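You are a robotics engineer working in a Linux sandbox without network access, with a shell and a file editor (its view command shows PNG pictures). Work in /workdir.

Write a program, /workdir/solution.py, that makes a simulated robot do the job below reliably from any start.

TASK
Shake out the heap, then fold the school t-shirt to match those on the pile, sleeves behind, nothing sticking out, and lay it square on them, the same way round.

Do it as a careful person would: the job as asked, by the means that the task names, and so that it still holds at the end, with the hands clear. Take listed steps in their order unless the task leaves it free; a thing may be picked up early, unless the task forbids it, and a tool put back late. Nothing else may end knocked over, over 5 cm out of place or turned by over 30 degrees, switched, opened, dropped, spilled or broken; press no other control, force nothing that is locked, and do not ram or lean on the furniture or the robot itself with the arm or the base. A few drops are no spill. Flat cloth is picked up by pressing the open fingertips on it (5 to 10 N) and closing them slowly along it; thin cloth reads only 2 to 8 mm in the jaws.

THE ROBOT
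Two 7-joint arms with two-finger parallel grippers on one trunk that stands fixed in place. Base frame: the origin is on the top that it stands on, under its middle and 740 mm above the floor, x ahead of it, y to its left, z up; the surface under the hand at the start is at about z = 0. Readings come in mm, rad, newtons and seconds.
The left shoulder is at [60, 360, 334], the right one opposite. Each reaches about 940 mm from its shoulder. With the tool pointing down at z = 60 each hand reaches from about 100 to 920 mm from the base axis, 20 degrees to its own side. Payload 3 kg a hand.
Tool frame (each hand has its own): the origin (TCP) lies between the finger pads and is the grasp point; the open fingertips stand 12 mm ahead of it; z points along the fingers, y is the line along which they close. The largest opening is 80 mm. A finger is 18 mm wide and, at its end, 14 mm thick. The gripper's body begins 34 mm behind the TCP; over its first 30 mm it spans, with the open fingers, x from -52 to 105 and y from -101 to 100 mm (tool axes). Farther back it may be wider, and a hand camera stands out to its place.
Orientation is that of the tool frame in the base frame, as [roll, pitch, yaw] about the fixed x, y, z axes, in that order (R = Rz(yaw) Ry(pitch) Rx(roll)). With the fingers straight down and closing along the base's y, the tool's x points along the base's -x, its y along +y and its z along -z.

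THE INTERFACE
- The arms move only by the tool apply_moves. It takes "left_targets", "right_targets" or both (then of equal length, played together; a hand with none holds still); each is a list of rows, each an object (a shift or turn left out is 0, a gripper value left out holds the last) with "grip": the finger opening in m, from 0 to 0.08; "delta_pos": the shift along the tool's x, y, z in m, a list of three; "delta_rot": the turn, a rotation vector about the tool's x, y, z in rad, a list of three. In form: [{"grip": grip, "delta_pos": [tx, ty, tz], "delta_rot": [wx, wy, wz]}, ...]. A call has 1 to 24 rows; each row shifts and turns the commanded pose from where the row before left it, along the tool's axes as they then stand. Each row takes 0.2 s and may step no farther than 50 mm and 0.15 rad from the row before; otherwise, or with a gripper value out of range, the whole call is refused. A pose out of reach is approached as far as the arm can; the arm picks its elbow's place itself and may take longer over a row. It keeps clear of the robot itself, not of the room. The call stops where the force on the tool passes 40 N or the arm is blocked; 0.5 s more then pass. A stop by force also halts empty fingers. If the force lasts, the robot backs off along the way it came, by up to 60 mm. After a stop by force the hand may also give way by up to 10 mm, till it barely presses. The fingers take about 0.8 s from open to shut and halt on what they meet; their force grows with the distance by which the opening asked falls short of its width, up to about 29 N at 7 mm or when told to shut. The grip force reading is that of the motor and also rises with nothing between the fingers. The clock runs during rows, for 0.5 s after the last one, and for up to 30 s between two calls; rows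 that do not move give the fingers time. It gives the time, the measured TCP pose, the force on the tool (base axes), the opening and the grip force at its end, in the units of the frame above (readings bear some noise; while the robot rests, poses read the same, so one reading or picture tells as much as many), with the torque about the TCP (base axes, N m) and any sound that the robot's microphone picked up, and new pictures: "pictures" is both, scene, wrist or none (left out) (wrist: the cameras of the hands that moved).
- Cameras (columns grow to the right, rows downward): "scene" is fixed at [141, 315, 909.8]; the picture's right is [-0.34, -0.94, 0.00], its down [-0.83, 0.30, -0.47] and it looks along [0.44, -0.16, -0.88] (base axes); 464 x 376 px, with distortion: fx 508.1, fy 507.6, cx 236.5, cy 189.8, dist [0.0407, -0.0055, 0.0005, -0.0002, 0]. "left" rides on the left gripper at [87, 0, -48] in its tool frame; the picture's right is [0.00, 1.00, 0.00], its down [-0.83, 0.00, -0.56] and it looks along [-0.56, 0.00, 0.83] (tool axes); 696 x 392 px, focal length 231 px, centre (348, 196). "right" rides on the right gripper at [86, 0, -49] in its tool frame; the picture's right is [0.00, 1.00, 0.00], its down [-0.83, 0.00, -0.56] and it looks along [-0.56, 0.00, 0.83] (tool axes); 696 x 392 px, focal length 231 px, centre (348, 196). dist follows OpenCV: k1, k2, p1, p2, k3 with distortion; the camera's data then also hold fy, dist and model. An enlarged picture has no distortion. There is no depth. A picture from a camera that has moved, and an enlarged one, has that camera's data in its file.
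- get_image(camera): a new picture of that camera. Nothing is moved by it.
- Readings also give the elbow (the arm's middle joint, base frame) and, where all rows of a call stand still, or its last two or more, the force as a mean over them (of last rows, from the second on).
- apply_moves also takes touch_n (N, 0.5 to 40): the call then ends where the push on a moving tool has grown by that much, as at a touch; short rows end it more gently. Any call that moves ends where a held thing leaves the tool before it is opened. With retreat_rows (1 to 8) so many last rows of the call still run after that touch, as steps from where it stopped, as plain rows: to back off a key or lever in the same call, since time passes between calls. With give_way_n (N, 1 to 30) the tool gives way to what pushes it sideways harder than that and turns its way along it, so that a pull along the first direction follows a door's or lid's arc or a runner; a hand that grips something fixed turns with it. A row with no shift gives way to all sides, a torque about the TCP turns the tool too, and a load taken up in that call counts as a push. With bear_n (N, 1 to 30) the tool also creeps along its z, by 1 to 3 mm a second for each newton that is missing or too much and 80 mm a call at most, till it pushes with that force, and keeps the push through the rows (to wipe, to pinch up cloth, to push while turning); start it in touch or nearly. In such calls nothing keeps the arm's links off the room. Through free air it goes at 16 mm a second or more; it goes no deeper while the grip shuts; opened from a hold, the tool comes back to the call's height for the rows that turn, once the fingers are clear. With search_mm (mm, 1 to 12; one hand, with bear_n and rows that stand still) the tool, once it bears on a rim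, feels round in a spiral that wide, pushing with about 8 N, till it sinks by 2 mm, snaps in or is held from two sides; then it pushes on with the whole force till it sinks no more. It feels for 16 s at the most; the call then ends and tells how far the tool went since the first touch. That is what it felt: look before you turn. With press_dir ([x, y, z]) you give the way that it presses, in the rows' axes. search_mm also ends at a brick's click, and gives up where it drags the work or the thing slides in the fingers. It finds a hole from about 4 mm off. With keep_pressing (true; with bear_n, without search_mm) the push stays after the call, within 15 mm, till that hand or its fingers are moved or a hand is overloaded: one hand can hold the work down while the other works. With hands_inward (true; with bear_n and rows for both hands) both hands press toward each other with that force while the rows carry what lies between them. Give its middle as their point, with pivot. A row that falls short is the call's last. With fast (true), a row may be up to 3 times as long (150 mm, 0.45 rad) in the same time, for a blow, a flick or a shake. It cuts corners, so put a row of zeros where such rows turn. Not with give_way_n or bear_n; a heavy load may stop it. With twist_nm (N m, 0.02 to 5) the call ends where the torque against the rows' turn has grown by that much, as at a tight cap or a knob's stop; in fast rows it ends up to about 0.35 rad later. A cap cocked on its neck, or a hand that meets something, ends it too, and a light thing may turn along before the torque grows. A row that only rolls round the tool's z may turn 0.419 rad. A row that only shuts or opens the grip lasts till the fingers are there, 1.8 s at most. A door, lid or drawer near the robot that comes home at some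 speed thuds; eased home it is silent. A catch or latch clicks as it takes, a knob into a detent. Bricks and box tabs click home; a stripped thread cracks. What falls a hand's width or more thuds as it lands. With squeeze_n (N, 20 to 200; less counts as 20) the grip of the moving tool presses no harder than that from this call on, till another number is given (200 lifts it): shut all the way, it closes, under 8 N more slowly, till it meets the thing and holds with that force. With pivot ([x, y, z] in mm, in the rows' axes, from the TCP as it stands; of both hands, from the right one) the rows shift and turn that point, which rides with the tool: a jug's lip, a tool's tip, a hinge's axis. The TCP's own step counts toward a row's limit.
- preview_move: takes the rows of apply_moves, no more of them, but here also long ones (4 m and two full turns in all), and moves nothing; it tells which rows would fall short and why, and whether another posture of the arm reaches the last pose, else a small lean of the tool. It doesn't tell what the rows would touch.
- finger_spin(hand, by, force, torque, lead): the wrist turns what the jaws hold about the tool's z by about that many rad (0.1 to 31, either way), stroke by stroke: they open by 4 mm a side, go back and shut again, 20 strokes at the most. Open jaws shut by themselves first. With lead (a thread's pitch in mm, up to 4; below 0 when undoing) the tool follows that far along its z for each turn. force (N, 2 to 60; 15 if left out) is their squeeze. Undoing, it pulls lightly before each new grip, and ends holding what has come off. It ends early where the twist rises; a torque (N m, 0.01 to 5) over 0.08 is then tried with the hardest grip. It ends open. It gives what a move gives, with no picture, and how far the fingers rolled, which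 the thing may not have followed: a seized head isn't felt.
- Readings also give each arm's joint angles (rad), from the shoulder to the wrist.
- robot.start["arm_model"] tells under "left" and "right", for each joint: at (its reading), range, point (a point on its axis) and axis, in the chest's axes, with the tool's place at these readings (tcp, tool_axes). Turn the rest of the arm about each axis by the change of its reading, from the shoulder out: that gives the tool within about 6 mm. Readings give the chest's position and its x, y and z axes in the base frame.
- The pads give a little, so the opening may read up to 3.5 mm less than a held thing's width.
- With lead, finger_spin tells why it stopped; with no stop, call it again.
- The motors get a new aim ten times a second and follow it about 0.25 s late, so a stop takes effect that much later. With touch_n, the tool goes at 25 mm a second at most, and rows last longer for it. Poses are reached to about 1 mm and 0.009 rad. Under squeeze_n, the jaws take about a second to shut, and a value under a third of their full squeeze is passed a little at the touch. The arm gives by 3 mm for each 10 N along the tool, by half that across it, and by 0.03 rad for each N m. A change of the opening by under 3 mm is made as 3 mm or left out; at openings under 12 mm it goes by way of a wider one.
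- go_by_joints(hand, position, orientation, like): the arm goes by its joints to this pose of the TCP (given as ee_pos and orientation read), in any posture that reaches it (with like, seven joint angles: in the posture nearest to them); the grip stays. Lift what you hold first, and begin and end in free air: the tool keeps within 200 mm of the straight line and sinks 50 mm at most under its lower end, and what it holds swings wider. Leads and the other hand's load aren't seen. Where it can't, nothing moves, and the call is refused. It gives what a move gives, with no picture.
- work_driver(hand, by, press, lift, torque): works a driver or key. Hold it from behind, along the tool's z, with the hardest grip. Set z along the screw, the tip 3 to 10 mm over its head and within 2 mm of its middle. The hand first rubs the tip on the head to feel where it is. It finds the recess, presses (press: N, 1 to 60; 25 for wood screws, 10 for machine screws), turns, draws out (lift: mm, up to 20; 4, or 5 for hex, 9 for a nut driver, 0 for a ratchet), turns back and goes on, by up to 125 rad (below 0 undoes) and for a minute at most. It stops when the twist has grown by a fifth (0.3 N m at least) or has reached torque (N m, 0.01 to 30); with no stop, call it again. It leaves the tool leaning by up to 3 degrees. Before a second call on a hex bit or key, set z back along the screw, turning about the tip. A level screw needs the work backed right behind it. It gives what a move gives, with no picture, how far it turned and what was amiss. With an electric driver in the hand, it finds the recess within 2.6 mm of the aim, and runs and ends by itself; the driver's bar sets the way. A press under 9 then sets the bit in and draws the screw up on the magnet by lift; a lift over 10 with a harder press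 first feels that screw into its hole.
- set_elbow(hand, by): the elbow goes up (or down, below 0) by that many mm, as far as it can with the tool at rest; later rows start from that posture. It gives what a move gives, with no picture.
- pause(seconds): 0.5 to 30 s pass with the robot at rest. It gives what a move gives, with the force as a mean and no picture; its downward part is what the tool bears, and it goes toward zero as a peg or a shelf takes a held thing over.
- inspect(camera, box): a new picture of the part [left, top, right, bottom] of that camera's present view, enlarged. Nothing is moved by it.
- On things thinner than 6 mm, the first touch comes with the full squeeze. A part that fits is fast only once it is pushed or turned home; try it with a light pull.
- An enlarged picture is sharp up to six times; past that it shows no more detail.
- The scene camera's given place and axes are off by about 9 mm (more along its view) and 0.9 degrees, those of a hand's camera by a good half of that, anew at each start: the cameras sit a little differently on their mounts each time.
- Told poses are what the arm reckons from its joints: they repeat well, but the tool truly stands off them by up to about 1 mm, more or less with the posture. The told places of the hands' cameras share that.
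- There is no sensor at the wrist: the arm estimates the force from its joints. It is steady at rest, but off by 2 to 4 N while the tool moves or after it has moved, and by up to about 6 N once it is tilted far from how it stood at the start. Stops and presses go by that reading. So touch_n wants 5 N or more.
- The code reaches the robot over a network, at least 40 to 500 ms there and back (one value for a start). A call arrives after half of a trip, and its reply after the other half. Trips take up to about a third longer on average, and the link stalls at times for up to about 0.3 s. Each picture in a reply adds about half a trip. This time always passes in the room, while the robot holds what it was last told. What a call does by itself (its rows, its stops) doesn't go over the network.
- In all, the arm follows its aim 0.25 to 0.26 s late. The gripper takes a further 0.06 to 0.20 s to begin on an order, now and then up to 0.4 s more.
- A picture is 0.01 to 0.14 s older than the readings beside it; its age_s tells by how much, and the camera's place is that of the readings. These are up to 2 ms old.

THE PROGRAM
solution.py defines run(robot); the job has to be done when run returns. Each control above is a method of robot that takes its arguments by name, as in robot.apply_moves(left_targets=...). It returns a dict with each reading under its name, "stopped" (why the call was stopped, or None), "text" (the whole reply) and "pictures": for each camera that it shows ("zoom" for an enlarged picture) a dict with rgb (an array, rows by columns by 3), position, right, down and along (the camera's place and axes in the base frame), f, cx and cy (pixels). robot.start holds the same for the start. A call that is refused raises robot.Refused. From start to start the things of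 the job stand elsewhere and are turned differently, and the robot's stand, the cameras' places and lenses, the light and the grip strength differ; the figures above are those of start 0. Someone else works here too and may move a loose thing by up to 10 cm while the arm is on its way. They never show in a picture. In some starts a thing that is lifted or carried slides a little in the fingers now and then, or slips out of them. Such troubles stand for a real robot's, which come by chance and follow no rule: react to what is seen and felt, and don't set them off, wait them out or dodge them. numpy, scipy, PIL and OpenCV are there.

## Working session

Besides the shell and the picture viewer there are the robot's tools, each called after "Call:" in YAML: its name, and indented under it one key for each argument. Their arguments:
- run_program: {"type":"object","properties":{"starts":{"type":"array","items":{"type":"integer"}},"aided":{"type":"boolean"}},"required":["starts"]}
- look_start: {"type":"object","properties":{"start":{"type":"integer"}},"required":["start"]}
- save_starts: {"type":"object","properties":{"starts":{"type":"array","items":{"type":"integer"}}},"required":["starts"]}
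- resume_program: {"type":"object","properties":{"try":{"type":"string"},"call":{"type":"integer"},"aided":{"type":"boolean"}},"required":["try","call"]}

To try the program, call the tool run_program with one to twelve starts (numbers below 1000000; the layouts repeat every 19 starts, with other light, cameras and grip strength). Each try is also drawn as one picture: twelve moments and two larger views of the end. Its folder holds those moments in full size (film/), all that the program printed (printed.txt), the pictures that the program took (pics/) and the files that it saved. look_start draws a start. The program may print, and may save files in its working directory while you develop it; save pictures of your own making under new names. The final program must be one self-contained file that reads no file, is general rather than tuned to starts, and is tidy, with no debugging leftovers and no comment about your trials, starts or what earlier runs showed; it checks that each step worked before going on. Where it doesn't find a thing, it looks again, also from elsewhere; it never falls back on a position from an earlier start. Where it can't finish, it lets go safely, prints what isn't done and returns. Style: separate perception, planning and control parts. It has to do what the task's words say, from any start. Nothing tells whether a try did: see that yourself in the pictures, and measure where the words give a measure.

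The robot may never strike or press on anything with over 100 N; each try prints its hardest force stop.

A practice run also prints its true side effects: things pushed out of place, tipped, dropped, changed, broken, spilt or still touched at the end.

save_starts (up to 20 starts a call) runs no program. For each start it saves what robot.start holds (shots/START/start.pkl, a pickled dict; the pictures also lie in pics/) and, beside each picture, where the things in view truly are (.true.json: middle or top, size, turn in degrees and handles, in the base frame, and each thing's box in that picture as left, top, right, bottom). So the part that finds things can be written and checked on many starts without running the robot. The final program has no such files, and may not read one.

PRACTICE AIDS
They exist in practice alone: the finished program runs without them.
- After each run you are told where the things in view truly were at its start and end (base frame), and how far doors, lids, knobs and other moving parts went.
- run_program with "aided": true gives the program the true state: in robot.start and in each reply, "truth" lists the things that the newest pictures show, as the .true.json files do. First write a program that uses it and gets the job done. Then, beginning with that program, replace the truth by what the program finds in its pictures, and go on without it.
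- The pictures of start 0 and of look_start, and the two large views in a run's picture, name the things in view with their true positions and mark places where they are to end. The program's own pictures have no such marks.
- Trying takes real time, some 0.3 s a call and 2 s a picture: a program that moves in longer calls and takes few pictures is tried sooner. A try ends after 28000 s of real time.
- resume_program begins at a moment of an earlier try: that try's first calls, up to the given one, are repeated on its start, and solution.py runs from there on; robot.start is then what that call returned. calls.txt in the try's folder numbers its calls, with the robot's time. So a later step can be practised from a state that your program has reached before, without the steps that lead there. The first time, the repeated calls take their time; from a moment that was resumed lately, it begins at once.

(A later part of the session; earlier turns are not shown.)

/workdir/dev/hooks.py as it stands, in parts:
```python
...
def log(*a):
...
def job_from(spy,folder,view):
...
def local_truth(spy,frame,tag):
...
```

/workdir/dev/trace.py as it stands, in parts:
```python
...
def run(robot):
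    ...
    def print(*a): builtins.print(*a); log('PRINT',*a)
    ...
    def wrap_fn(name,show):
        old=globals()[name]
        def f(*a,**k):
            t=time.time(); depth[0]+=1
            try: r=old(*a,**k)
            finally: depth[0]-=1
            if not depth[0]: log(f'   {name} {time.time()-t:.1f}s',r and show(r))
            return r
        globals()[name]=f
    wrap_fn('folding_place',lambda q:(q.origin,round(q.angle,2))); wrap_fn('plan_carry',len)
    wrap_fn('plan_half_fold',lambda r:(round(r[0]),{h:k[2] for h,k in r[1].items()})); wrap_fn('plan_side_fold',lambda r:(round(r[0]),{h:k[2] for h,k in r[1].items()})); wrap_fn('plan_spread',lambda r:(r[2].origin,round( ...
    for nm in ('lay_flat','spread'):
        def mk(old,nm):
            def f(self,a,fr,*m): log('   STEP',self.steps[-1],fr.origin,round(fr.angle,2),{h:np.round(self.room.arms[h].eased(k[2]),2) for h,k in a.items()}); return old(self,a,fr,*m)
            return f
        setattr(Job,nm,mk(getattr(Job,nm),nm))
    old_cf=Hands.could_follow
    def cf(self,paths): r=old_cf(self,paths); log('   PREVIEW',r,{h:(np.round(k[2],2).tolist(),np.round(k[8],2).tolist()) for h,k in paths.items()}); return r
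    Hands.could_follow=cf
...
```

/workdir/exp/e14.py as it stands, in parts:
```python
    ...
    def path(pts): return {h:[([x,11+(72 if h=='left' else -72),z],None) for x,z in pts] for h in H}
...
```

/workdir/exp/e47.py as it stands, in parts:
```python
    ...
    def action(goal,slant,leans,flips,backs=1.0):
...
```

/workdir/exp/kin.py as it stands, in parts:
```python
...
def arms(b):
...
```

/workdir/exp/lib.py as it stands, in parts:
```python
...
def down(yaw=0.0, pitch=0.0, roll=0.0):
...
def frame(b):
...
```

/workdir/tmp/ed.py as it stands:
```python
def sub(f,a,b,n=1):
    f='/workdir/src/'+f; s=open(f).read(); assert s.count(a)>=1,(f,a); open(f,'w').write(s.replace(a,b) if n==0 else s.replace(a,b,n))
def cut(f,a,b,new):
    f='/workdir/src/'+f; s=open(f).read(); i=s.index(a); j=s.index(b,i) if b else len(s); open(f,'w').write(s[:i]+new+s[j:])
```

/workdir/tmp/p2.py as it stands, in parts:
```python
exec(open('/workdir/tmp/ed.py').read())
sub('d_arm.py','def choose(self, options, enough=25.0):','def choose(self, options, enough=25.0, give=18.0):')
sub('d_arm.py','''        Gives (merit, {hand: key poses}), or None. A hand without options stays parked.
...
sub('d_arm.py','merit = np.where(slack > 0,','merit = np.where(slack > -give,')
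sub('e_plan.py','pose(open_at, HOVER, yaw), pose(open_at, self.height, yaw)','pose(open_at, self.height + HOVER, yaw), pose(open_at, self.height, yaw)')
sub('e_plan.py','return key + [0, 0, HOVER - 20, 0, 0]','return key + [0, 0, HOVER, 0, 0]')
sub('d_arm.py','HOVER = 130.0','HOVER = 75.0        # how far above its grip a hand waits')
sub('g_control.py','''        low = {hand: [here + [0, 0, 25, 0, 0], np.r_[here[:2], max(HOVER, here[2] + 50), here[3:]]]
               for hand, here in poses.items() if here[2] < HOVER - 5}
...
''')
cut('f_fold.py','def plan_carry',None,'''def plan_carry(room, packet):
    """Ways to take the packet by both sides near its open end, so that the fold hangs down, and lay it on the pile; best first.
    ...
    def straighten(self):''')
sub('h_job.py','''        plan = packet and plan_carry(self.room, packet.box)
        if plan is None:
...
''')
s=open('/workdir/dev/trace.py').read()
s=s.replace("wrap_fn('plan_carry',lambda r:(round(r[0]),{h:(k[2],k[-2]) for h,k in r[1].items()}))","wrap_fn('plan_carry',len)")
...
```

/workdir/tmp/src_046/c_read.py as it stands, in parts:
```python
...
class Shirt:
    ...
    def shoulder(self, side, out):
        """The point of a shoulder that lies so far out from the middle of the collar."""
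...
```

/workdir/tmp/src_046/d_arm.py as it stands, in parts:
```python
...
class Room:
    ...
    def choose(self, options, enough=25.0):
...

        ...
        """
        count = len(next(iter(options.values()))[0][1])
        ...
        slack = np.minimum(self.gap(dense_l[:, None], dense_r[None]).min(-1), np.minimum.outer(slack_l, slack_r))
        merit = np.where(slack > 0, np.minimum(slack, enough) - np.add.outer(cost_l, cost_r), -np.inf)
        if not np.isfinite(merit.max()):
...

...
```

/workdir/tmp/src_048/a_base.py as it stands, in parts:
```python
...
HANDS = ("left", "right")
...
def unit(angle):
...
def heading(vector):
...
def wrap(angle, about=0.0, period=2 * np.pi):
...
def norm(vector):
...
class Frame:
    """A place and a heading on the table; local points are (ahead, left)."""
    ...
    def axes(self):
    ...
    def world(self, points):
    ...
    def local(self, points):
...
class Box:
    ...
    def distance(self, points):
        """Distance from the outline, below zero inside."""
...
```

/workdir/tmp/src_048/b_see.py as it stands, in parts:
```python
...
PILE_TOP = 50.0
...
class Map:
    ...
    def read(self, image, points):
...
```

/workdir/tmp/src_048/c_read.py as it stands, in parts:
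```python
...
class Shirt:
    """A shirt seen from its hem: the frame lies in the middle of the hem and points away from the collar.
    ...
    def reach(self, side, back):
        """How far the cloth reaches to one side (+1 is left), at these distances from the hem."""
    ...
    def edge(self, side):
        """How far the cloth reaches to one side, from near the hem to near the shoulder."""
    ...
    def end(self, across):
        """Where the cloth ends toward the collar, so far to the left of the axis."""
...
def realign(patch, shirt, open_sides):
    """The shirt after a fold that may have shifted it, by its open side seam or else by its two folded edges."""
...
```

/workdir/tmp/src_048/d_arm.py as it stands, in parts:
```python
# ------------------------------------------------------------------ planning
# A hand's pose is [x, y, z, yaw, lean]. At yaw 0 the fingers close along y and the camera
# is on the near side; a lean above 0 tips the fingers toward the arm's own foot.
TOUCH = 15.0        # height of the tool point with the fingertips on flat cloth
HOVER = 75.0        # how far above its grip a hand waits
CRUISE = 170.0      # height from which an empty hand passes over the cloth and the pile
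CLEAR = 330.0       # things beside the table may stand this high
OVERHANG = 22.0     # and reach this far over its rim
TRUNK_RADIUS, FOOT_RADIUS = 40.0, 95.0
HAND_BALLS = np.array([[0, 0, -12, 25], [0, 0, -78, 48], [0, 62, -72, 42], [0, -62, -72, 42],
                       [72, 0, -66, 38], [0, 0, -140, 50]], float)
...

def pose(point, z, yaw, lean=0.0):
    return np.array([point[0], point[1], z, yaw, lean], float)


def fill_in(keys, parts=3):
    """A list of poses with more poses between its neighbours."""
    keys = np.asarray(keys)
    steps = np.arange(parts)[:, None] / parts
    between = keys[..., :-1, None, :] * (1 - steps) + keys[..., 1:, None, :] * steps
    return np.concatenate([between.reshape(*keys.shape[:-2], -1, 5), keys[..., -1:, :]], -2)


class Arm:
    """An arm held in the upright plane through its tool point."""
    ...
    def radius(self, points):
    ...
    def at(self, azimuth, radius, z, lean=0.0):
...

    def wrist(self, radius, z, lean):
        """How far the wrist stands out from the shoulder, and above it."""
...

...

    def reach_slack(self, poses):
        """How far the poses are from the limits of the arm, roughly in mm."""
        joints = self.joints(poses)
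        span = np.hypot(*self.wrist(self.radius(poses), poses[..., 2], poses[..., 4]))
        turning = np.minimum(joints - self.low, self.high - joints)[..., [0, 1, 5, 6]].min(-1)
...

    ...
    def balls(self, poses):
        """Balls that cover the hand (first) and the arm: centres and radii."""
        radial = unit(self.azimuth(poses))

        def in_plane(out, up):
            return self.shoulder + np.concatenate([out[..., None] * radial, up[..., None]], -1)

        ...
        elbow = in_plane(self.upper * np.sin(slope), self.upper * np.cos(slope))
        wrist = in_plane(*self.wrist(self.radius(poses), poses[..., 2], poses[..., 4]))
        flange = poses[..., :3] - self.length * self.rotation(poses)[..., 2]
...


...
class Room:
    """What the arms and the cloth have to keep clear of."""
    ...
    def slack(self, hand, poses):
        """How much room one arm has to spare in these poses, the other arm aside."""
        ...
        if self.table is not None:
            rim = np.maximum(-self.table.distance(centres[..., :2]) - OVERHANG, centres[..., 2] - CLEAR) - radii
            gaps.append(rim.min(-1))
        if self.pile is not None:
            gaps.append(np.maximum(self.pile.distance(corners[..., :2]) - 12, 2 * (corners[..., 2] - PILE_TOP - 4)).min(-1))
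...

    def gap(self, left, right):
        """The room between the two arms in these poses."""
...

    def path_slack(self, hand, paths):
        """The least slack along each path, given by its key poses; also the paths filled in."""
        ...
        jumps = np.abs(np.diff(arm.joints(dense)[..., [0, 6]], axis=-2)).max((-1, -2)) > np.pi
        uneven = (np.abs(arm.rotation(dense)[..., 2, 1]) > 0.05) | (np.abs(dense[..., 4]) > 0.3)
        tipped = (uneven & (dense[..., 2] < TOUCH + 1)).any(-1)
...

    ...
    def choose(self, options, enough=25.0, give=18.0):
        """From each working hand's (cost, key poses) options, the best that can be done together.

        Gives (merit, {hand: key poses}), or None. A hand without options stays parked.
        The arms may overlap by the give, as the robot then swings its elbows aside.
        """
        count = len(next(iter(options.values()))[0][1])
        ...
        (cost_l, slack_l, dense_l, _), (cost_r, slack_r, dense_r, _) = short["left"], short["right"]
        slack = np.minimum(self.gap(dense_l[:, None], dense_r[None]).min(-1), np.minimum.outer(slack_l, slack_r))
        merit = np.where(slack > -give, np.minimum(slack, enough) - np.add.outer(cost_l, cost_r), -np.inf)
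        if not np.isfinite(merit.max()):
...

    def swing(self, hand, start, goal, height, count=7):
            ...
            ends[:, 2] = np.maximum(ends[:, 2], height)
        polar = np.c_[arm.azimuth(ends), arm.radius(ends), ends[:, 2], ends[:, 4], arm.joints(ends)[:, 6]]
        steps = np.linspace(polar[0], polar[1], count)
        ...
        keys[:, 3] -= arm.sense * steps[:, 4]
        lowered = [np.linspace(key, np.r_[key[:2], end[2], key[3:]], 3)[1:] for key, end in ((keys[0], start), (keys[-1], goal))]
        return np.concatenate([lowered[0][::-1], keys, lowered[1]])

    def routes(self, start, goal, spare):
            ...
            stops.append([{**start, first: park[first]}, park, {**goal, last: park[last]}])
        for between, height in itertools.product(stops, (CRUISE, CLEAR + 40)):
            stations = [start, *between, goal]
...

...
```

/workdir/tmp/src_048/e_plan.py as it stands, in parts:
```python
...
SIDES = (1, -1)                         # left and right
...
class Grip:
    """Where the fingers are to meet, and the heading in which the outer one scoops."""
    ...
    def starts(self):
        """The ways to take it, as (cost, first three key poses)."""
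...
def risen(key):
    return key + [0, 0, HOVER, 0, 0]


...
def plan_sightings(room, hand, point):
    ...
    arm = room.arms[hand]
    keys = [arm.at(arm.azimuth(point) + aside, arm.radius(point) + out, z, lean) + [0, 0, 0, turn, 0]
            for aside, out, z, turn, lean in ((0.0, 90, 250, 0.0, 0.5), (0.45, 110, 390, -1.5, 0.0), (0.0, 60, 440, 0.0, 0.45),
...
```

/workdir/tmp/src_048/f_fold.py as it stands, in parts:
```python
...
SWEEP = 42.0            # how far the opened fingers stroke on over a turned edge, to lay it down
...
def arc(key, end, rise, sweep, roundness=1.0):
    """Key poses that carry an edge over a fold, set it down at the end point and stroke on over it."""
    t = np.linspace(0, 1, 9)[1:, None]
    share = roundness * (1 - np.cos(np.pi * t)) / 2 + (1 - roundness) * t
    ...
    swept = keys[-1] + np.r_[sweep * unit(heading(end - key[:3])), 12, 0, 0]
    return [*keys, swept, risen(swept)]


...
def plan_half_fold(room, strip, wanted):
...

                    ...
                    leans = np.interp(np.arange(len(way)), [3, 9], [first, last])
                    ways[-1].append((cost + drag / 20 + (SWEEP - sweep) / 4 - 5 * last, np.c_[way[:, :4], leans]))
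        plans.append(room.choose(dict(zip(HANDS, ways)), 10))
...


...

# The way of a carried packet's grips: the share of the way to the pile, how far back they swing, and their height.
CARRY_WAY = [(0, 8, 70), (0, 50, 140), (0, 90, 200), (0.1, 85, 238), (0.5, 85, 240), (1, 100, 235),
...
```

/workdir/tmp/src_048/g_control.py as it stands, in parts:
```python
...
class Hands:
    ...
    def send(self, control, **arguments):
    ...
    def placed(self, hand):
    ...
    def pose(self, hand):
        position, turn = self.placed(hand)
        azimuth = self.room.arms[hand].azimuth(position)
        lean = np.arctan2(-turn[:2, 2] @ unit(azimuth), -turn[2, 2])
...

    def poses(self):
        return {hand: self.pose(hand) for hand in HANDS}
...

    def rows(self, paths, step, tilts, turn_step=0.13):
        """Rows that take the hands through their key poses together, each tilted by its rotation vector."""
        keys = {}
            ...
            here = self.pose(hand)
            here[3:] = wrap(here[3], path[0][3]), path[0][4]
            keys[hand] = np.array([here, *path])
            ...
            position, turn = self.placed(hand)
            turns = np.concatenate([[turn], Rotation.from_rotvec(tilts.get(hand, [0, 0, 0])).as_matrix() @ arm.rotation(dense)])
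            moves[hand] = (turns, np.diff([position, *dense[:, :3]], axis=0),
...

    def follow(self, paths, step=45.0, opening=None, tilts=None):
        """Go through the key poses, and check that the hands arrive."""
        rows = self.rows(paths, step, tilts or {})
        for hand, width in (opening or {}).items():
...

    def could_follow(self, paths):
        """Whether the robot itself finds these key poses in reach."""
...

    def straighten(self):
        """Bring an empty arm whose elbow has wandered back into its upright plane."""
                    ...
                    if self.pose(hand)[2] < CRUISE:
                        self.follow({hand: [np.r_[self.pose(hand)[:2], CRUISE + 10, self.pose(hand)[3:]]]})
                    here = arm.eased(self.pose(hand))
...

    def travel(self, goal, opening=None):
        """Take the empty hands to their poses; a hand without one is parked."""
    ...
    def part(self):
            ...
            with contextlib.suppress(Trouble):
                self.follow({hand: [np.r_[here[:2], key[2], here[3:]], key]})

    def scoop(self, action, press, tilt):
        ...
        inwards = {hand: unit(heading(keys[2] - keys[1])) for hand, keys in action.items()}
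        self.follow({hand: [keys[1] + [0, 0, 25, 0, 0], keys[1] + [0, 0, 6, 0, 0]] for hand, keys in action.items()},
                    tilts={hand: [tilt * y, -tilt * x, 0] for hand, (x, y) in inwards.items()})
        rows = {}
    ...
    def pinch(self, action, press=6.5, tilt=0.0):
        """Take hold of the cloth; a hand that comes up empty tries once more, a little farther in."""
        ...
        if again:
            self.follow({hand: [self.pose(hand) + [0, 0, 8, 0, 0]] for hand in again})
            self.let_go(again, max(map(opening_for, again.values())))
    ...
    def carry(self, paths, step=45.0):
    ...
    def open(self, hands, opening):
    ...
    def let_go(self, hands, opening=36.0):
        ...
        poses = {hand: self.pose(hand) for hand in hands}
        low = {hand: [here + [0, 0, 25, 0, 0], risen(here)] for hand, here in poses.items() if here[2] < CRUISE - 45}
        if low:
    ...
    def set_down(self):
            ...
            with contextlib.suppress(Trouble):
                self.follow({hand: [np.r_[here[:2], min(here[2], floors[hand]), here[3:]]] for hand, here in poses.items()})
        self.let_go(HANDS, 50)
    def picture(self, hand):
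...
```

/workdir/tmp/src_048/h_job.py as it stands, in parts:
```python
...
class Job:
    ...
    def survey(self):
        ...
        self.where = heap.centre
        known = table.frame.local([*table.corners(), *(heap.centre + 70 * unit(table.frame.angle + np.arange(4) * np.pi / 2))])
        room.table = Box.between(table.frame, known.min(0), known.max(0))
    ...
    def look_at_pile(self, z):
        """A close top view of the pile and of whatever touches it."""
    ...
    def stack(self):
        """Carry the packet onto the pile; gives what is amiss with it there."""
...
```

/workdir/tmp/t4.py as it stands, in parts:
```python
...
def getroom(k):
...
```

```bash
cd /workdir; cat > tmp/p3.py <<'E'
exec(open('/workdir/tmp/ed.py').read())
f='d_arm.py'
cut(f,"# A hand's pose","\nTOUCH","""# A hand's pose is [x, y, z, yaw, lean, sway]. At yaw 0 the fingers close along y and the camera is on
# the near side; a lean above 0 tips the fingers toward the arm's own foot, a sway above 0 to its left.
""")
cut(f,"CLEAR = 330.0","TRUNK_RADIUS","""CLEAR = 370.0       # and over whatever stands beside the table
# Room is left for furniture at the table's rim and for things on it: how far they reach over the rim, and how high.
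SURROUNDS = ((22.0, 170.0), (-45.0, 340.0))
""")
cut(f,"def pose(","def fill_in",'''def pose(point, z, yaw, lean=0.0):
    return np.array([point[0], point[1], z, yaw, lean, 0.0], float)


def shifted(key, shift=(0.0, 0.0), up=0.0, turn=0.0):
    return key + np.r_[shift, up, turn, 0, 0]


def at_height(key, z):
    return shifted(key, up=z - key[2])


''')
sub(f,"-1, 5), keys","-1, 6), keys")
cut(f,"    def wrist(","    def reach_slack",'''    def tipped(self, key, toward):
        """The pose with the fingers tipped toward a level vector, by its length in rad."""
        ahead, left = Frame(np.zeros(2), self.azimuth(key)).local(toward)
        return key + [0, 0, 0, 0, -ahead, left]

    def wrist(self, poses, extra=0.0):
        """The wrist's azimuth, and how far it stands out from the shoulder and above it, with an extra lean."""
        lean, sway = poses[..., 4] + extra, poses[..., 5]
        length = self.length * np.cos(sway)
        ahead, left = self.radius(poses) + length * np.sin(lean), -self.length * np.sin(sway)
        return (self.azimuth(poses) + np.arctan2(left, ahead), np.hypot(ahead, left) - self.offset * np.cos(lean),
                poses[..., 2] - self.shoulder[2] + length * np.cos(lean) + self.offset * np.sin(lean))

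    def eased(self, poses):
        """The poses, leaned just as much more as the arm needs to reach them with ease."""
        poses = np.array(poses, float)
        extra = np.arange(70) // 2 * 0.03 * (-1) ** np.arange(70)
        _, out, up = self.wrist(poses[..., None, :], extra)
        span = np.hypot(out, up)
        easy = (span > np.interp(poses[..., 2:3], [25, 100], [216, 232])) & (span < 695) & (out > 150)
        poses[..., 4] += extra[easy.argmax(-1)]
        return poses

    def rotation(self, poses):
        azimuth, flat = self.azimuth(poses).reshape(-1, 1), poses.reshape(-1, 6)
        turns = Rotation.from_euler("ZYXZ"[:3], np.c_[azimuth, flat[:, 4:]]) * Rotation.from_euler("z", flat[:, 3:4] - azimuth)
        return (turns.as_matrix() * [-1, 1, -1]).reshape(*poses.shape[:-1], 3, 3)

    def pose_of(self, position, rotation):
        azimuth = self.azimuth(position)
        upright = Rotation.from_euler("z", -azimuth) * Rotation.from_matrix(rotation * [-1, 1, -1])
        lean, sway, yaw = upright.as_euler("YXZ")
        return np.r_[position, wrap(azimuth + yaw), lean, sway]

    def joints(self, poses):
        azimuth, out, up = self.wrist(poses)
        span, a, b = np.hypot(out, up), self.upper, self.fore
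        at_shoulder = np.arccos(np.clip((a * a + span ** 2 - b * b) / (2 * a * span), -1, 1))
        at_elbow = np.arccos(np.clip((a * a + b * b - span ** 2) / (2 * a * b), -1, 1))
        lift = np.arctan2(out, up) - at_shoulder - self.cranks[0]
        bend = self.cranks.sum() + np.pi - at_elbow
        roll = wrap(self.sense * (azimuth - poses[..., 3]), (self.low[6] + self.high[6]) / 2)
        zero = np.zeros_like(lift)
        return np.stack([self.sense * azimuth, lift, zero, bend, zero, np.pi - lift - bend + poses[..., 4], roll], -1)

'''.replace('"ZYXZ"[:3]','"ZYX"'))
sub(f,"span = np.hypot(*self.wrist(self.radius(poses), poses[..., 2], poses[..., 4]))","span = np.hypot(*self.wrist(poses)[1:])")
sub(f,"""        radial = unit(self.azimuth(poses))

""","""        azimuth, *reach = self.wrist(poses)
        radial = unit(azimuth)

""")
sub(f,"wrist = in_plane(*self.wrist(self.radius(poses), poses[..., 2], poses[..., 4]))","wrist = in_plane(*reach)")
sub(f,"""            rim = np.maximum(-self.table.distance(centres[..., :2]) - OVERHANG, centres[..., 2] - CLEAR) - radii
            gaps.append(rim.min(-1))
""","""            inside = -self.table.distance(centres[..., :2])
            for over, height in SURROUNDS:
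                away = np.stack([inside - over, centres[..., 2] - height])
                gaps.append((np.hypot(*np.maximum(away, 0)) + np.minimum(away.max(0), 0) - radii).min(-1))
""")
cut(f,"    def gap(","    def path_slack",'''    def gap(self, left, right, give=0.0):
        """The room between the two arms in these poses.

        All but the hands may overlap by the give, as the robot then swings its elbows aside.
        """
        (a, radii), (b, _) = self.arms["left"].balls(left), self.arms["right"].balls(right)
        links = np.arange(len(radii)) > len(HAND_BALLS)
        radii = radii + np.where(links, 10, 4)
        give = give * (links[:, None] | links)
        gaps = norm(a[..., :, None, :] - b[..., None, :, :]) - radii[:, None] - radii
        return np.maximum(gaps, (gaps + give) / (1 + give / 25)).min((-1, -2))

''')
sub(f,"        The arms may overlap by the give, as the robot then swings its elbows aside.\n","")
sub(f,"self.gap(dense_l[:, None], dense_r[None])","self.gap(dense_l[:, None], dense_r[None], give)")
sub(f,"np.where(slack > -give,","np.where(slack > 0,")
sub(f,"ends[:, 4], arm.joints(ends)[:, 6]]","ends[:, 4], arm.joints(ends)[:, 6]]")
sub(f,"np.linspace(key, np.r_[key[:2], end[2], key[3:]], 3)[1:]","np.linspace(key, at_height(key, end[2]), 3)[1:]")
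sub(f,"(CRUISE, CLEAR + 40)","(CRUISE, CLEAR)")
f='e_plan.py'
sub(f,"return key + [0, 0, HOVER, 0, 0]","return shifted(key, up=HOVER)")
sub(f,"[arm.at(arm.azimuth(point) + aside, arm.radius(point) + out, z, lean) + [0, 0, 0, turn, 0]","[shifted(arm.at(arm.azimuth(point) + aside, arm.radius(point) + out, z, lean), turn=turn)")
f='f_fold.py'
cut(f,"    t = np.linspace(0, 1, 9)[1:, None]","    return [*keys, swept",'''    t, span = np.linspace(0, 1, 9)[1:], end - key[:3]
    shares = roundness * (1 - np.cos(np.pi * t)) / 2 + (1 - roundness) * t
    keys = [shifted(key, span[:2] * share, span[2] * share + rise * up) for share, up in zip(shares, np.sin(np.pi * t))]
    swept = shifted(keys[-1], sweep * unit(heading(span)), 12)
''')
sub(f,"np.c_[way[:, :4], leans]","np.c_[way[:, :4], leans, way[:, 5]]")
f='g_control.py'
cut(f,"        position, turn = self.placed(hand)\n        azimuth","    def poses(","        return self.room.arms[hand].pose_of(*self.placed(hand))\n\n")
sub(f,"def rows(self, paths, step, tilts, turn_step=0.13):","def rows(self, paths, step, turn_step=0.13):")
sub(f,"together, each tilted by its rotation vector.","together.")
sub(f,"here[3:] = wrap(here[3], path[0][3]), path[0][4]","here[3] = wrap(here[3], path[0][3])")
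sub(f,"Rotation.from_rotvec(tilts.get(hand, [0, 0, 0])).as_matrix() @ arm.rotation(dense)","arm.rotation(dense)")
sub(f,"opening=None, tilts=None):","opening=None):")
sub(f,"self.rows(paths, step, tilts or {})","self.rows(paths, step)")
cut(f,"    def could_follow","    def straighten",'''    def could_follow(self, paths, step):
        """Whether the robot itself finds the way in reach."""
        rows = self.rows(paths, step)
        try:
            return "fall short" not in self.robot.preview_move(**{hand + "_targets": r[:24] for hand, r in rows.items()})["text"]
        except self.robot.Refused:
            return False

''')
sub(f,"[np.r_[self.pose(hand)[:2], CRUISE + 10, self.pose(hand)[3:]]]","[at_height(self.pose(hand), CRUISE + 10)]")
sub(f,"[np.r_[here[:2], key[2], here[3:]], key]","[at_height(here, key[2]), key]")
sub(f,"""[keys[1] + [0, 0, 25, 0, 0], keys[1] + [0, 0, 6, 0, 0]] for hand, keys in action.items()},
                    tilts={hand: [tilt * y, -tilt * x, 0] for hand, (x, y) in inwards.items()})""","""[self.room.arms[hand].tipped(shifted(keys[1], up=up), tilt * inwards[hand]) for up in (25, 6)]
                     for hand, keys in action.items()})""")
sub(f,"[self.pose(hand) + [0, 0, 8, 0, 0]]","[shifted(self.pose(hand), up=8)]")
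sub(f,"[here + [0, 0, 25, 0, 0], risen(here)]","[shifted(here, up=25), risen(here)]")
sub(f,"[np.r_[here[:2], min(here[2], floors[hand]), here[3:]]]","[at_height(here, min(here[2], floors[hand]))]")
sub('h_job.py',"heap.centre + 70 *","heap.centre + 100 *")
f='f_fold.py'
cut(f,"# The way of a carried",None,'''def plan_lift(room, strip, size):
    """Take the strip by its shoulders and hang it over the far end of the pile; gives also how far it hangs down."""
    hem, pile, ways = strip.hem, room.pile.frame, []
    across = [side * np.clip(strip.reach(side, strip.length - 55) - 14, 68, 88) for side in SIDES]
    backs = [max(strip.end(y), 4 - strip.length) + 28 for y in across]
    drop, turn = -np.mean(backs), wrap(pile.angle - hem.angle)
    above = pile.world([strip.length - 1.5 * size[0] + 6, 0])
    for back, y in zip(backs, across):
        ways.append([])
        for cost, keys in Grip(hem.world([back, y]), hem.angle, leeway=0.27, opening=42, height=TOUCH + 3).starts():
            keys += [pose(hem.world([back + ahead, y]), z, keys[2][3]) for ahead, z in ((30, 110), (140, 280), (290, drop + 40))]
            keys.append(pose(above + Frame(np.zeros(2), pile.angle).world([0, y - np.mean(across)]), PILE_TOP + drop + 28, keys[2][3] + turn))
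            ways[-1].append((cost, keys))
    plan = room.choose(dict(zip(HANDS, ways)), 15)
    return plan and (*plan, drop)


def plan_fold_down(room, holding, length, drop, size):
    """Ways to lay the hanging strip on the pile from its far end and fold the collar end back over it, best first.

    Near the fold the hands tip their fingers toward it and toward each other, to make room for the arms.
    """
    pile, half, plans = room.pile.frame, size[0] / 2, []
    hem, top = length - 3 * half - 6, 2 * half + 6 - length + drop
    across = pile.local([holding[hand][:2] for hand in HANDS])[:, 1]
    for short, back, apart in itertools.product((10, 30, 55), (0.0, 0.3, 0.6, 0.85), (0.0, 0.25, 0.5)):
        heel = short - half
        way = [(hem - 10, drop - 15, 0.2), (heel, drop - hem + heel, 1.0), (heel + 5, 0.84 * top + 22, 1.0),
               (0.6 * top - half, 0.63 * top + 30, 0.7), (0.87 * top - half, 0.34 * top + 34, 0.3), (top - half, 36, 0.0),
               (top - half + SWEEP, 48, 0.0)]
        options = {}
        for hand, y in zip(HANDS, across - across.mean()):
            arm = room.arms[hand]
            far = arm.radius(pile.origin) > 600
            keys = [arm.tipped(pose(pile.world([x, y]), PILE_TOP + z, holding[hand][3]),
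                               [-back * share, -np.sign(y) * apart * max(share, 0.6) * (1 if far else 0.4)] @ pile.axes) for x, z, share in way]
            options[hand] = [(short / 10 + 2 * back + 4 * apart, [holding[hand]] + keys + [risen(keys[-1])])]
        plans.append(room.choose(options, 20, give=60))
    return [{hand: keys[1:] for hand, keys in ways.items()} for _, ways in sorted(filter(None, plans), key=lambda plan: -plan[0])]
''')
s=open('/workdir/dev/trace.py').read()
s=s.replace("wrap_fn('plan_carry',len)","wrap_fn('plan_fold_down',len); wrap_fn('plan_lift',lambda r:(round(r[0]),{h:k[2] for h,k in r[1].items()},r[2]))")
s=s.replace("def cf(self,paths): r=old_cf(self,paths); log('   PREVIEW',r,{h:(np.round(k[2],2).tolist(),np.round(k[8],2).tolist()) for h,k in paths.items()}); return r","def cf(self,paths,step): r=old_cf(self,paths,step); log('   PREVIEW',r,{h:np.round(k[1],2).tolist() for h,k in paths.items()}); return r")
open('/workdir/dev/trace.py','w').write(s)
E
python3 tmp/p3.py; cat > tmp/t13.py <<'E'
exec(open('/workdir/tmp/t4.py').read().split("if __name__")[0])
room=getroom(8); arm=room.arms['left']
k=np.array([400,100,200,2.5,0.4,-0.3]); print(arm.pose_of(k[:3],arm.rotation(k)), arm.rotation(arm.tipped(pose((400,0),0,0),[0.2,0.1]))[:,2].round(2).tolist(),arm.rotation(pose((400,0),0,0)))
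for k in (0,2,3,4,5,6,7,8,9,10,12,13,14,15,16,18):
    room=getroom(k); S=Shirt(None,Frame(np.array([570.,30]),0.),314); size=np.array([224,188.]); t=time.time()
    pl=plan_lift(room,S,size)
    if not pl: print(k,None); continue
    hold={h:room.arms[h].eased(pl[1][h][-1]) for h in HANDS}
    W=plan_fold_down(room,hold,S.length,pl[2],size)
    print(k,room.pile.frame.origin,round(room.pile.frame.angle,2),round(pl[0]),hold['left'].round(2).tolist(),len(W),[(round(room.pile.frame.local(w['left'][1][:2])[0]),w['left'][1][4:].round(2).tolist(),round(float(room.gap(*[room.arms[h].eased(fill_in(w[h])) for h in HANDS]).min()))) for w in W[:3]],round(time.time()-t,1))
E
python3 tmp/t13.py
```

```text
[400.  100.  200.    2.5   0.4  -0.3] [0.2, 0.1, -0.98] [[-1.  0. -0.]
 [-0.  1. -0.]
 [-0.  0. -1.]]
0 [ 313.  -458.9] -0.15 10 [423.0, -386.43, 467.47, -1.72, -0.57, 0.0] 29 [(-102, [-0.01, -0.65], 20), (-102, [0.08, -0.88], 20), (-102, [0.31, -0.79], -3)] 0.2
2 [ 313.1 -306.4] -0.22 10 [428.29, -242.47, 467.47, -1.8, -0.06, 0.0] 21 [(-102, [0.43, -0.73], 22), (-82, [0.45, -0.72], 22), (-102, [0.21, -0.86], 55)] 0.2
3 [ 286.6 -309.1] 0.29 -5 [354.98, -196.46, 467.47, -1.28, 0.0, 0.0] 26 [(-102, [-0.11, -0.84], -19), (-102, [-0.32, -0.56], 16), (-102, [-0.36, -0.81], 16)] 0.2
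4 [ 298.2 -291.2] 0.34 -4 [360.77, -175.35, 467.47, -1.23, 0.0, 0.0] 31 [(-102, [-0.1, -0.59], -21), (-102, [-0.14, -0.84], -18), (-102, [-0.34, -0.55], 17)] 0.2
5 [ 342.3 -380.7] -0.06 10 [445.23, -298.51, 467.47, -1.63, -0.3, 0.0] 36 [(-102, [-0.24, -0.08], 21), (-102, [-0.14, -0.37], 23), (-102, [-0.47, -0.17], 53)] 0.2
6 [ 350.6 -396.1] 0.23 5 [425.7, -287.86, 467.47, -1.34, -0.21, 0.0] 28 [(-102, [-0.24, -0.6], 2), (-102, [-0.24, -0.85], 2), (-102, [-0.49, -0.6], 38)] 0.2
7 [ 306.7 -317.7] 0.12 1 [393.35, -218.49, 467.47, -1.45, 0.0, 0.0] 35 [(-102, [0.06, -0.6], -9), (-102, [-0.22, -0.32], 25), (-102, [0.08, -0.85], -8)] 0.2
8 None
9 [ 335.7 -365.8] -0.02 10 [435.46, -279.77, 467.47, -1.59, -0.21, 0.0] 36 [(-102, [-0.15, -0.36], 23), (-102, [-0.48, -0.14], 53), (-102, [-0.07, -0.65], 24)] 0.2
10 [ 321.8 -320.9] -0.05 10 [424.44, -238.41, 467.47, -1.63, -0.03, 0.0] 36 [(-102, [0.27, -0.8], 5), (-102, [0.04, -0.89], 38), (-82, [0.21, -0.56], 5)] 0.2
12 [ 300.4 -491. ] -0.16 10 [411.47, -420.19, 467.47, -1.74, -0.72, 0.0] 26 [(-102, [0.31, -0.79], 5), (-102, [0.07, -0.88], 36), (-102, [-0.16, -0.97], 54)] 0.2
13 [ 298.7 -345.6] -0.25 10 [415.32, -284.33, 467.47, -1.82, -0.18, 0.0] 21 [(-82, [0.44, -0.73], 7), (-82, [0.22, -0.86], 40), (-82, [0.01, -0.99], 69)] 0.2
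14 [ 316.9 -438. ] -0.5 10 [445.23, -408.33, 467.47, -2.08, -0.75, 0.0] 36 [(-102, [0.0, 0.0], -14), (-102, [0.22, -0.21], -11), (-102, [0.43, -0.41], 12)] 0.2
15 [ 305.4 -519.7] 0.18 -2 [386.5, -415.9, 467.47, -1.4, -0.63, 0.0] 18 [(-82, [0.01, -0.85], 6), (-82, [-0.24, -0.85], 15), (-82, [-0.49, -0.85], 25)] 0.1
16 [ 313.9 -459.5] -0.13 10 [422.19, -384.55, 467.47, -1.7, -0.57, 0.0] 28 [(-102, [0.21, -0.56], -22), (-102, [0.29, -0.8], -8), (-82, [0.22, -0.56], -12)] 0.2
18 [ 313.  -416.4] 0.11 10 [401.01, -318.4, 467.47, -1.46, -0.27, 0.0] 19 [(-102, [-0.17, -0.87], 3), (-102, [-0.42, -0.89], 39), (-82, [-0.18, -0.63], 3)] 0.2
```

```bash
cd /workdir; cat > tmp/t14.py <<'E'
exec(open('/workdir/tmp/t4.py').read().split("if __name__")[0])
room=getroom(8); print(room.arms['right'].low,room.arms['right'].high,room.arms['left'].low,room.arms['left'].high)
old=Room.choose
def ch(s,options,*a,**k):
    D={}
    for h in HANDS:
        P=np.array([o[1] for o in options[h]]); sl,d=s.path_slack(h,P); D[h]=d
        for i in range(len(P)): print(h,P[i][2][3].round(2),round(sl[i]),s.slack(h,d[i])[::3].round(),s.arms[h].joints(d[i])[[0,-1],6].round(2).tolist())
    print(s.gap(D['left'][:,None],D['right'][None],18).min(-1).round())
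    return old(s,options,*a,**k)
Room.choose=ch
S=Shirt(None,Frame(np.array([570.,30]),0.),314); plan_lift(room,S,np.array([224,188.]))
E
python3 tmp/t14.py
```

```text
[-2.9 -1.7 -2.9  0.1 -2.9 -0.6 -3.6] [2.9 1.7 2.9 3.  2.9 3.1 2.1] [-2.9 -1.7 -2.9  0.1 -2.9 -0.6 -3.6] [2.9 1.7 2.9 3.  2.9 3.1 2.1]
left -1.84 20 [74. 25. 20. 77. 73. 91. 49.] [-0.67, -0.2]
left 1.3 -52 [-37. -37. -46. -48.  -8.  24.  34.] [-3.81, -3.34]
left -1.57 20 [63. 24. 20. 77. 73. 91. 49.] [-0.39, 0.07]
left 1.57 -50 [  5.   5.  -5. -20. -48. -16.  49.] [-3.53, -3.07]
left -1.3 20 [52. 24. 20. 77. 73. 91. 49.] [-0.11, 0.34]
left 1.84 -51 [ 47.  24.  20.  21. -19. -51.  49.] [-3.26, -2.8]
right -1.84 -50 [ 25.  25.  42.  35.  -2. -36. 154.] [-3.19, 0.97]
right 1.3 25 [ 25.  25.  42.  53. 113. 185. 174.] [-0.05, -2.17]
right -1.57 -52 [ 16.  16.   7.  -6. -43. -31. 174.] [-3.46, 0.7]
right 1.57 31 [ 31.  31.  42.  53. 113. 185. 169.] [-0.32, -2.44]
right -1.3 -50 [-26. -26. -34. -46. -24.   9. 174.] [-3.74, 0.43]
right 1.84 37 [ 37.  41.  42.  53. 113. 185. 128.] [-0.6, -2.71]
[[ -8.  -2.  -5.  -2.  -2.  -2.]
 [-41.  -2. -54.  -2. -54.  -2.]
 [-11.  -2.  -8.  -2.  -2.  -2.]
 [-56.  -4. -58.  -2. -48.  -2.]
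 [-14.  -2. -12.  -2.  -8.  -2.]
 [-63.  -2. -51.  -2. -33.  -2.]]
```

```bash
cd /workdir; cat > tmp/p4.py <<'E'
exec(open('/workdir/tmp/ed.py').read())
sub('f_fold.py','''            keys.append(pose(above + Frame(np.zeros(2), pile.angle).world([0, y - np.mean(across)]), PILE_TOP + drop + 28, keys[2][3] + turn))
            ways[-1].append((cost, keys))
''','''            last = pose(pile.world([ahead_of_pile, y - np.mean(across)]), PILE_TOP + drop + 28, keys[2][3] + turn)
            ways[-1] += [(cost + 10 * back, keys + [room.arms[hand].tipped(last, -back * pile.axes[0])]) for back in (0, 0.3, 0.6)]
''')
sub('f_fold.py','above = pile.world([strip.length - 1.5 * size[0] + 6, 0])','ahead_of_pile = strip.length - 1.5 * size[0] + 6')
sub('f_fold.py','for back, y in zip(backs, across):','for hand, grip_at, y in zip(HANDS, backs, across):')
sub('f_fold.py','for cost, keys in Grip(hem.world([back, y])','for cost, keys in Grip(hem.world([grip_at, y])')
sub('f_fold.py','hem.world([back + ahead, y])','hem.world([grip_at + ahead, y])')
E
python3 tmp/p4.py; python3 tmp/t13.py | grep "^8\|^3\|^15"; cat > exp/e49.py <<'E'
def main(spy):
    job,p=job_from(spy,'048_start8','v07'); H=job.hands; room=job.room; pile=room.pile.frame
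    strip=realign(p,Shirt(p,Frame(np.array([562.,0]),0.),314),[]); log(strip.hem,strip.length,strip.edge(1),strip.edge(-1))
    _,act,drop=plan_lift(room,strip,job.size)
    H.pinch(act,tilt=0.08); local_truth(spy,strip.hem,'pinched')
    H.carry({h:k[3:6] for h,k in act.items()},38); H.picture('right'); local_truth(spy,strip.hem,'lifted')
    H.carry({h:k[6:] for h,k in act.items()},30); H.picture('right'); local_truth(spy,pile,'over')
    H.send('pause',seconds=1.5); H.picture('left'); local_truth(spy,pile,'over')
    way=next(w for w in plan_fold_down(room,H.poses(),strip.length,drop,job.size) if H.could_follow(w,32))
    for a,b in ((0,2),(2,3),(3,6)):
        H.carry({h:k[a:b] for h,k in way.items()},32); H.picture('right'); H.picture('left'); local_truth(spy,pile,f'way{b}')
    H.open(HANDS,30); H.follow({h:k[-2:] for h,k in way.items()},25)
    job.look_at_pile(62); local_truth(spy,pile,'after')
E
./mk.sh dev/hooks.py dev/trace.py exp/e49.py
```

```text
3 [ 286.6 -309.1] 0.29 7 [354.98, -196.46, 467.47, -1.28, 0.06, -0.29] 26 [(-102, [-0.36, -0.81], 16), (-102, [-0.57, -0.53], 48), (-102, [-0.6, -0.78], 48)] 0.2
8 [ 304.5 -489. ] 0.45 5 [353.96, -366.87, 467.47, -1.12, -0.38, -0.3] 9 [(-102, [-0.26, -0.81], -59), (-82, [-0.48, -0.74], -38), (-57, [-0.7, -0.69], -20)] 0.2
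15 [ 305.4 -519.7] 0.18 7 [386.5, -415.9, 467.47, -1.4, -0.68, -0.29] 18 [(-82, [0.01, -0.85], 6), (-82, [-0.24, -0.85], 15), (-82, [-0.49, -0.85], 25)] 0.2
```

Call:
resume_program:
  try: "048_start8"
  call: 98
  aided: true

```text
start 8: the program ran to its end; ended at 265 s after 31 calls; force stops 0; side effects: none; picture: runs/049_start8/film.png
truly, at the start (base frame, mm): blue school t-shirt middle [502.0, 271.0, 32.0], its own corners (two of the hem, then the upper outer ends) [[423.0, 277.0, 1.0], [496.0, 275.0, 1.0], [538.0, 166.0, 1.0], [459.0, 354.0, 1.0]], the middle of its top edge [582.0, 237.0, 5.0], 21% lying open; dial middle [750.0, -190.0, 208.0], turned to 0.0 degrees (shut 0.0, open 355.0); kitchen timer middle [750.0, -190.0, 177.0], turned 0.0 degrees; empty can middle [920.0, -150.0, 219.0], turned 0.0 degrees
truly, at the end (base frame, mm): blue school t-shirt middle [334.0, -485.0, 65.0], its own corners (two of the hem, then the upper outer ends) [[429.0, -413.0, 26.0], [452.0, -449.0, 29.0], [334.0, -526.0, 63.0], [259.0, -432.0, 56.0]], the middle of its top edge [388.0, -438.0, 80.0], 24% lying open; folded school t-shirt middle [306.0, -486.0, 39.0], turned -64.0 degrees; folded school t-shirt middle [303.0, -486.0, 18.0], turned -67.0 degrees; laundry board middle [302.0, -485.0, 4.0], turned -65.0 degrees
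truly, parts that move: dial turns from 0 (shut) to 355 (open) degrees: 0 at the start, 0 to 0 on the way, 0 at the end; gadget drawer slides from 0 (shut) to 390 (open) mm: 0 at the start, 0 to 0 on the way, 0 at the end; kitchen scale tare button slides from 0 (shut) to 2 (open) mm: -0 at the start, -0 to -0 on the way, -0 at the end; tub drawer slides from 0 (shut) to 390 (open) mm: 0 at the start, 0 to 0 on the way, 0 at the end
```

```bash
cd /workdir; cut -c1-250 runs/049_start8/log.txt; python3 dev/pm.py 4 460 '049_start8/pics/*.png'
```

```text
   realign 0.0s (array([563.8,  11.8]), np.float64(0.04), 433, array([96. , 86.4, 90.7, 89.5, 88. , 87.1, 86.1, 87.5, 88.1, 84.6]), array([80.2, 86.5, 91. , 92.4, 91.8, 91.4, 89.5, 84.9, 81.3, 77.8]))
Frame(origin=array([563.8,  11.8]), angle=np.float64(0.04090960418397894)) 433.3033175671195 [94.4 89.9 90.4 89.1 88.  87.1 86.5 87.1 87.6 87.4] [82.7 88.1 91.8 92.3 91.8 91.3 90.5 85.4 82.8 79.3]
   plan_lift 0.1s (3, {'left': array([164.2,  66.6,  18. ,  -1.5,   0. ,   0. ]), 'right': array([175.1, -72.1,  18. ,   1.6,   0. ,   0. ])}, np.float64(394.37955909735547))
#1 apply  t=226/533 l:[142  68  90] F[-2  1  1] w42.1 q r:[154 -74  93] F[-1  1  2] w42.1 q 
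#2 apply  t=228/540 l:[144  65  24] F[0 0 0] w42.1 q r:[154 -72  24] F[-1  1 -1] w42.1 q 
#3 apply ['bear_n'] t=230/554 l:[165  66  16] F[-2  0  4] w0.0 q r:[176 -71  17] F[-2  2  7] w4.3 q 
#4 apply  t=232/564 l:[164  66  22] F[0 0 0] w0.0 q 
#5 apply  t=233/571 l:[164  66  22] F[0 0 0] w42.1 q 
#6 apply  t=234/578 l:[165  67  97] F[ 0  0 -1] w42.1 q 
#7 apply  t=236/586 l:[151  65  24] F[-2  1  1] w42.1 q 
#8 apply ['bear_n'] t=238/601 l:[173  66  20] F[-3  2  4] w2.2 q 
   pinched H0[-1 42 14] H1[-29 -41  14] S2[-353  -45   22] S3[-297   31   26] N[-413    7    5] C[-226   -4    8] top 38.0
#9 apply  t=242/626 l:[453  79 434] F[-1 -1  0] w2.2 q r:[464 -60 433] F[ 0  1 -2] w4.1 q 
   lifted H0[-85  -1  16] H1[-78 -34  33] S2[-60 -72 319] S3[-84  85 277] N[-122    7  426] C[-96  -9 240] top 439.0
#11 apply  t=246/650 l:[ 368 -380  472] F[-1  0 -1] w2.2 q r:[ 429 -506  471] F[-3  2  0] w4.1 q 
   over H0[111 -12  61] H1[106 -40  70] S2[145 -69 353] S3[119  76 320] N[ 81   4 466] C[104 -13 281] top 478.0
#13 pause ['seconds'] t=248/661 
   over H0[120  -2  60] H1[116 -29  71] S2[146 -68 353] S3[114  80 320] N[ 82   3 466] C[107 -10 281] top 478.0
   plan_fold_down 0.1s 8
    right hand would fall short: row 10 (row 10: the arm would meet the other arm; short by 22.0 mm and 0.07 rad; another posture of the arm reaches the last pose)
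   PREVIEW False {'left': [182.94, -470.75, 249.58, -1.12, -0.5, -0.73], 'right': [244.12, -596.02, 249.58, 2.02, 0.27, -0.81]}
    every row is in reach
   PREVIEW True {'left': [200.92, -461.97, 269.58, -1.12, -0.72, -0.68], 'right': [262.09, -587.24, 269.58, 2.02, 0.42, -0.76]}
#17 apply  t=251/683 l:[ 201 -463  270] F[ 1  0 -1] w2.2 q r:[ 261 -587  271] F[0 4 2] w4.1 q 
   way2 H0[147  10  25] H1[152 -32  25] S2[-44 -73 157] S3[-32  81 140] N[-100    6  276] C[-13  -9 128] top 288.0
#20 apply  t=252/693 l:[ 205 -459  231] F[-1 -1  0] w2.2 q r:[ 267 -584  231] F[-1  2  1] w4.1 q 
   way3 H0[143  15  26] H1[151 -30  29] S2[-58 -72 111] S3[-41  83  95] N[-93   6 237] C[-17  -8 101] top 249.0
#23 apply  t=254/716 l:[ 346 -393   89] F[-1  0  0] w2.2 q r:[ 406 -518   86] F[-2  2 -2] w3.8 q 
   way6 H0[145  14  28] H1[149 -28  29] S2[ 12 -46  62] S3[-16  71  57] N[73  2 91] C[28 -9 64] top 98.0
#26 apply  t=256/729 l:[ 345 -392   88] F[-1  1  0] w30.0 q r:[ 406 -518   86] F[-2  2 -1] w30.0 q 
#27 apply  t=257/740 l:[ 381 -373  172] F[-1 -1  0] w30.0 q r:[ 442 -499  173] F[-1  2  1] w30.0 q 
#28 apply  t=263/747 l:[494 513 369] F[-1 -1  1] w79.7 q r:[ 360 -509  389] F[0 1 0] w79.7 q 
#29 apply  t=265/750 l:[352 604 416] F[0 1 0] w79.7 q r:[ 341 -509  439] F[0 1 0] w79.7 q 
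LOOK v00 look_at_pile(62,) call 31 t=265 after ['fold'] area 40915
   shirt [[429.0, -413.0, 26.0], [452.0, -449.0, 29.0], [334.0, -526.0, 63.0], [259.0, -432.0, 56.0]] neck [388.0, -438.0, 80.0] open 0.24 top 102.0 c [334.0, -485.0, 65.0] [('top', [306.0, -486.0], None), ('low', [303.0, -486.0], None)]
   PACKET [ 320.8 -486.5] 19.6 [240.6 185.2] excess 6 disc [-27.3 -11.2] fill 0.92 []
   after H0[145  14  26] H1[150 -29  29] S2[ 10 -46  63] S3[-16  71  56] N[97  9 80] C[28 -9 65] top 102.0
END
```

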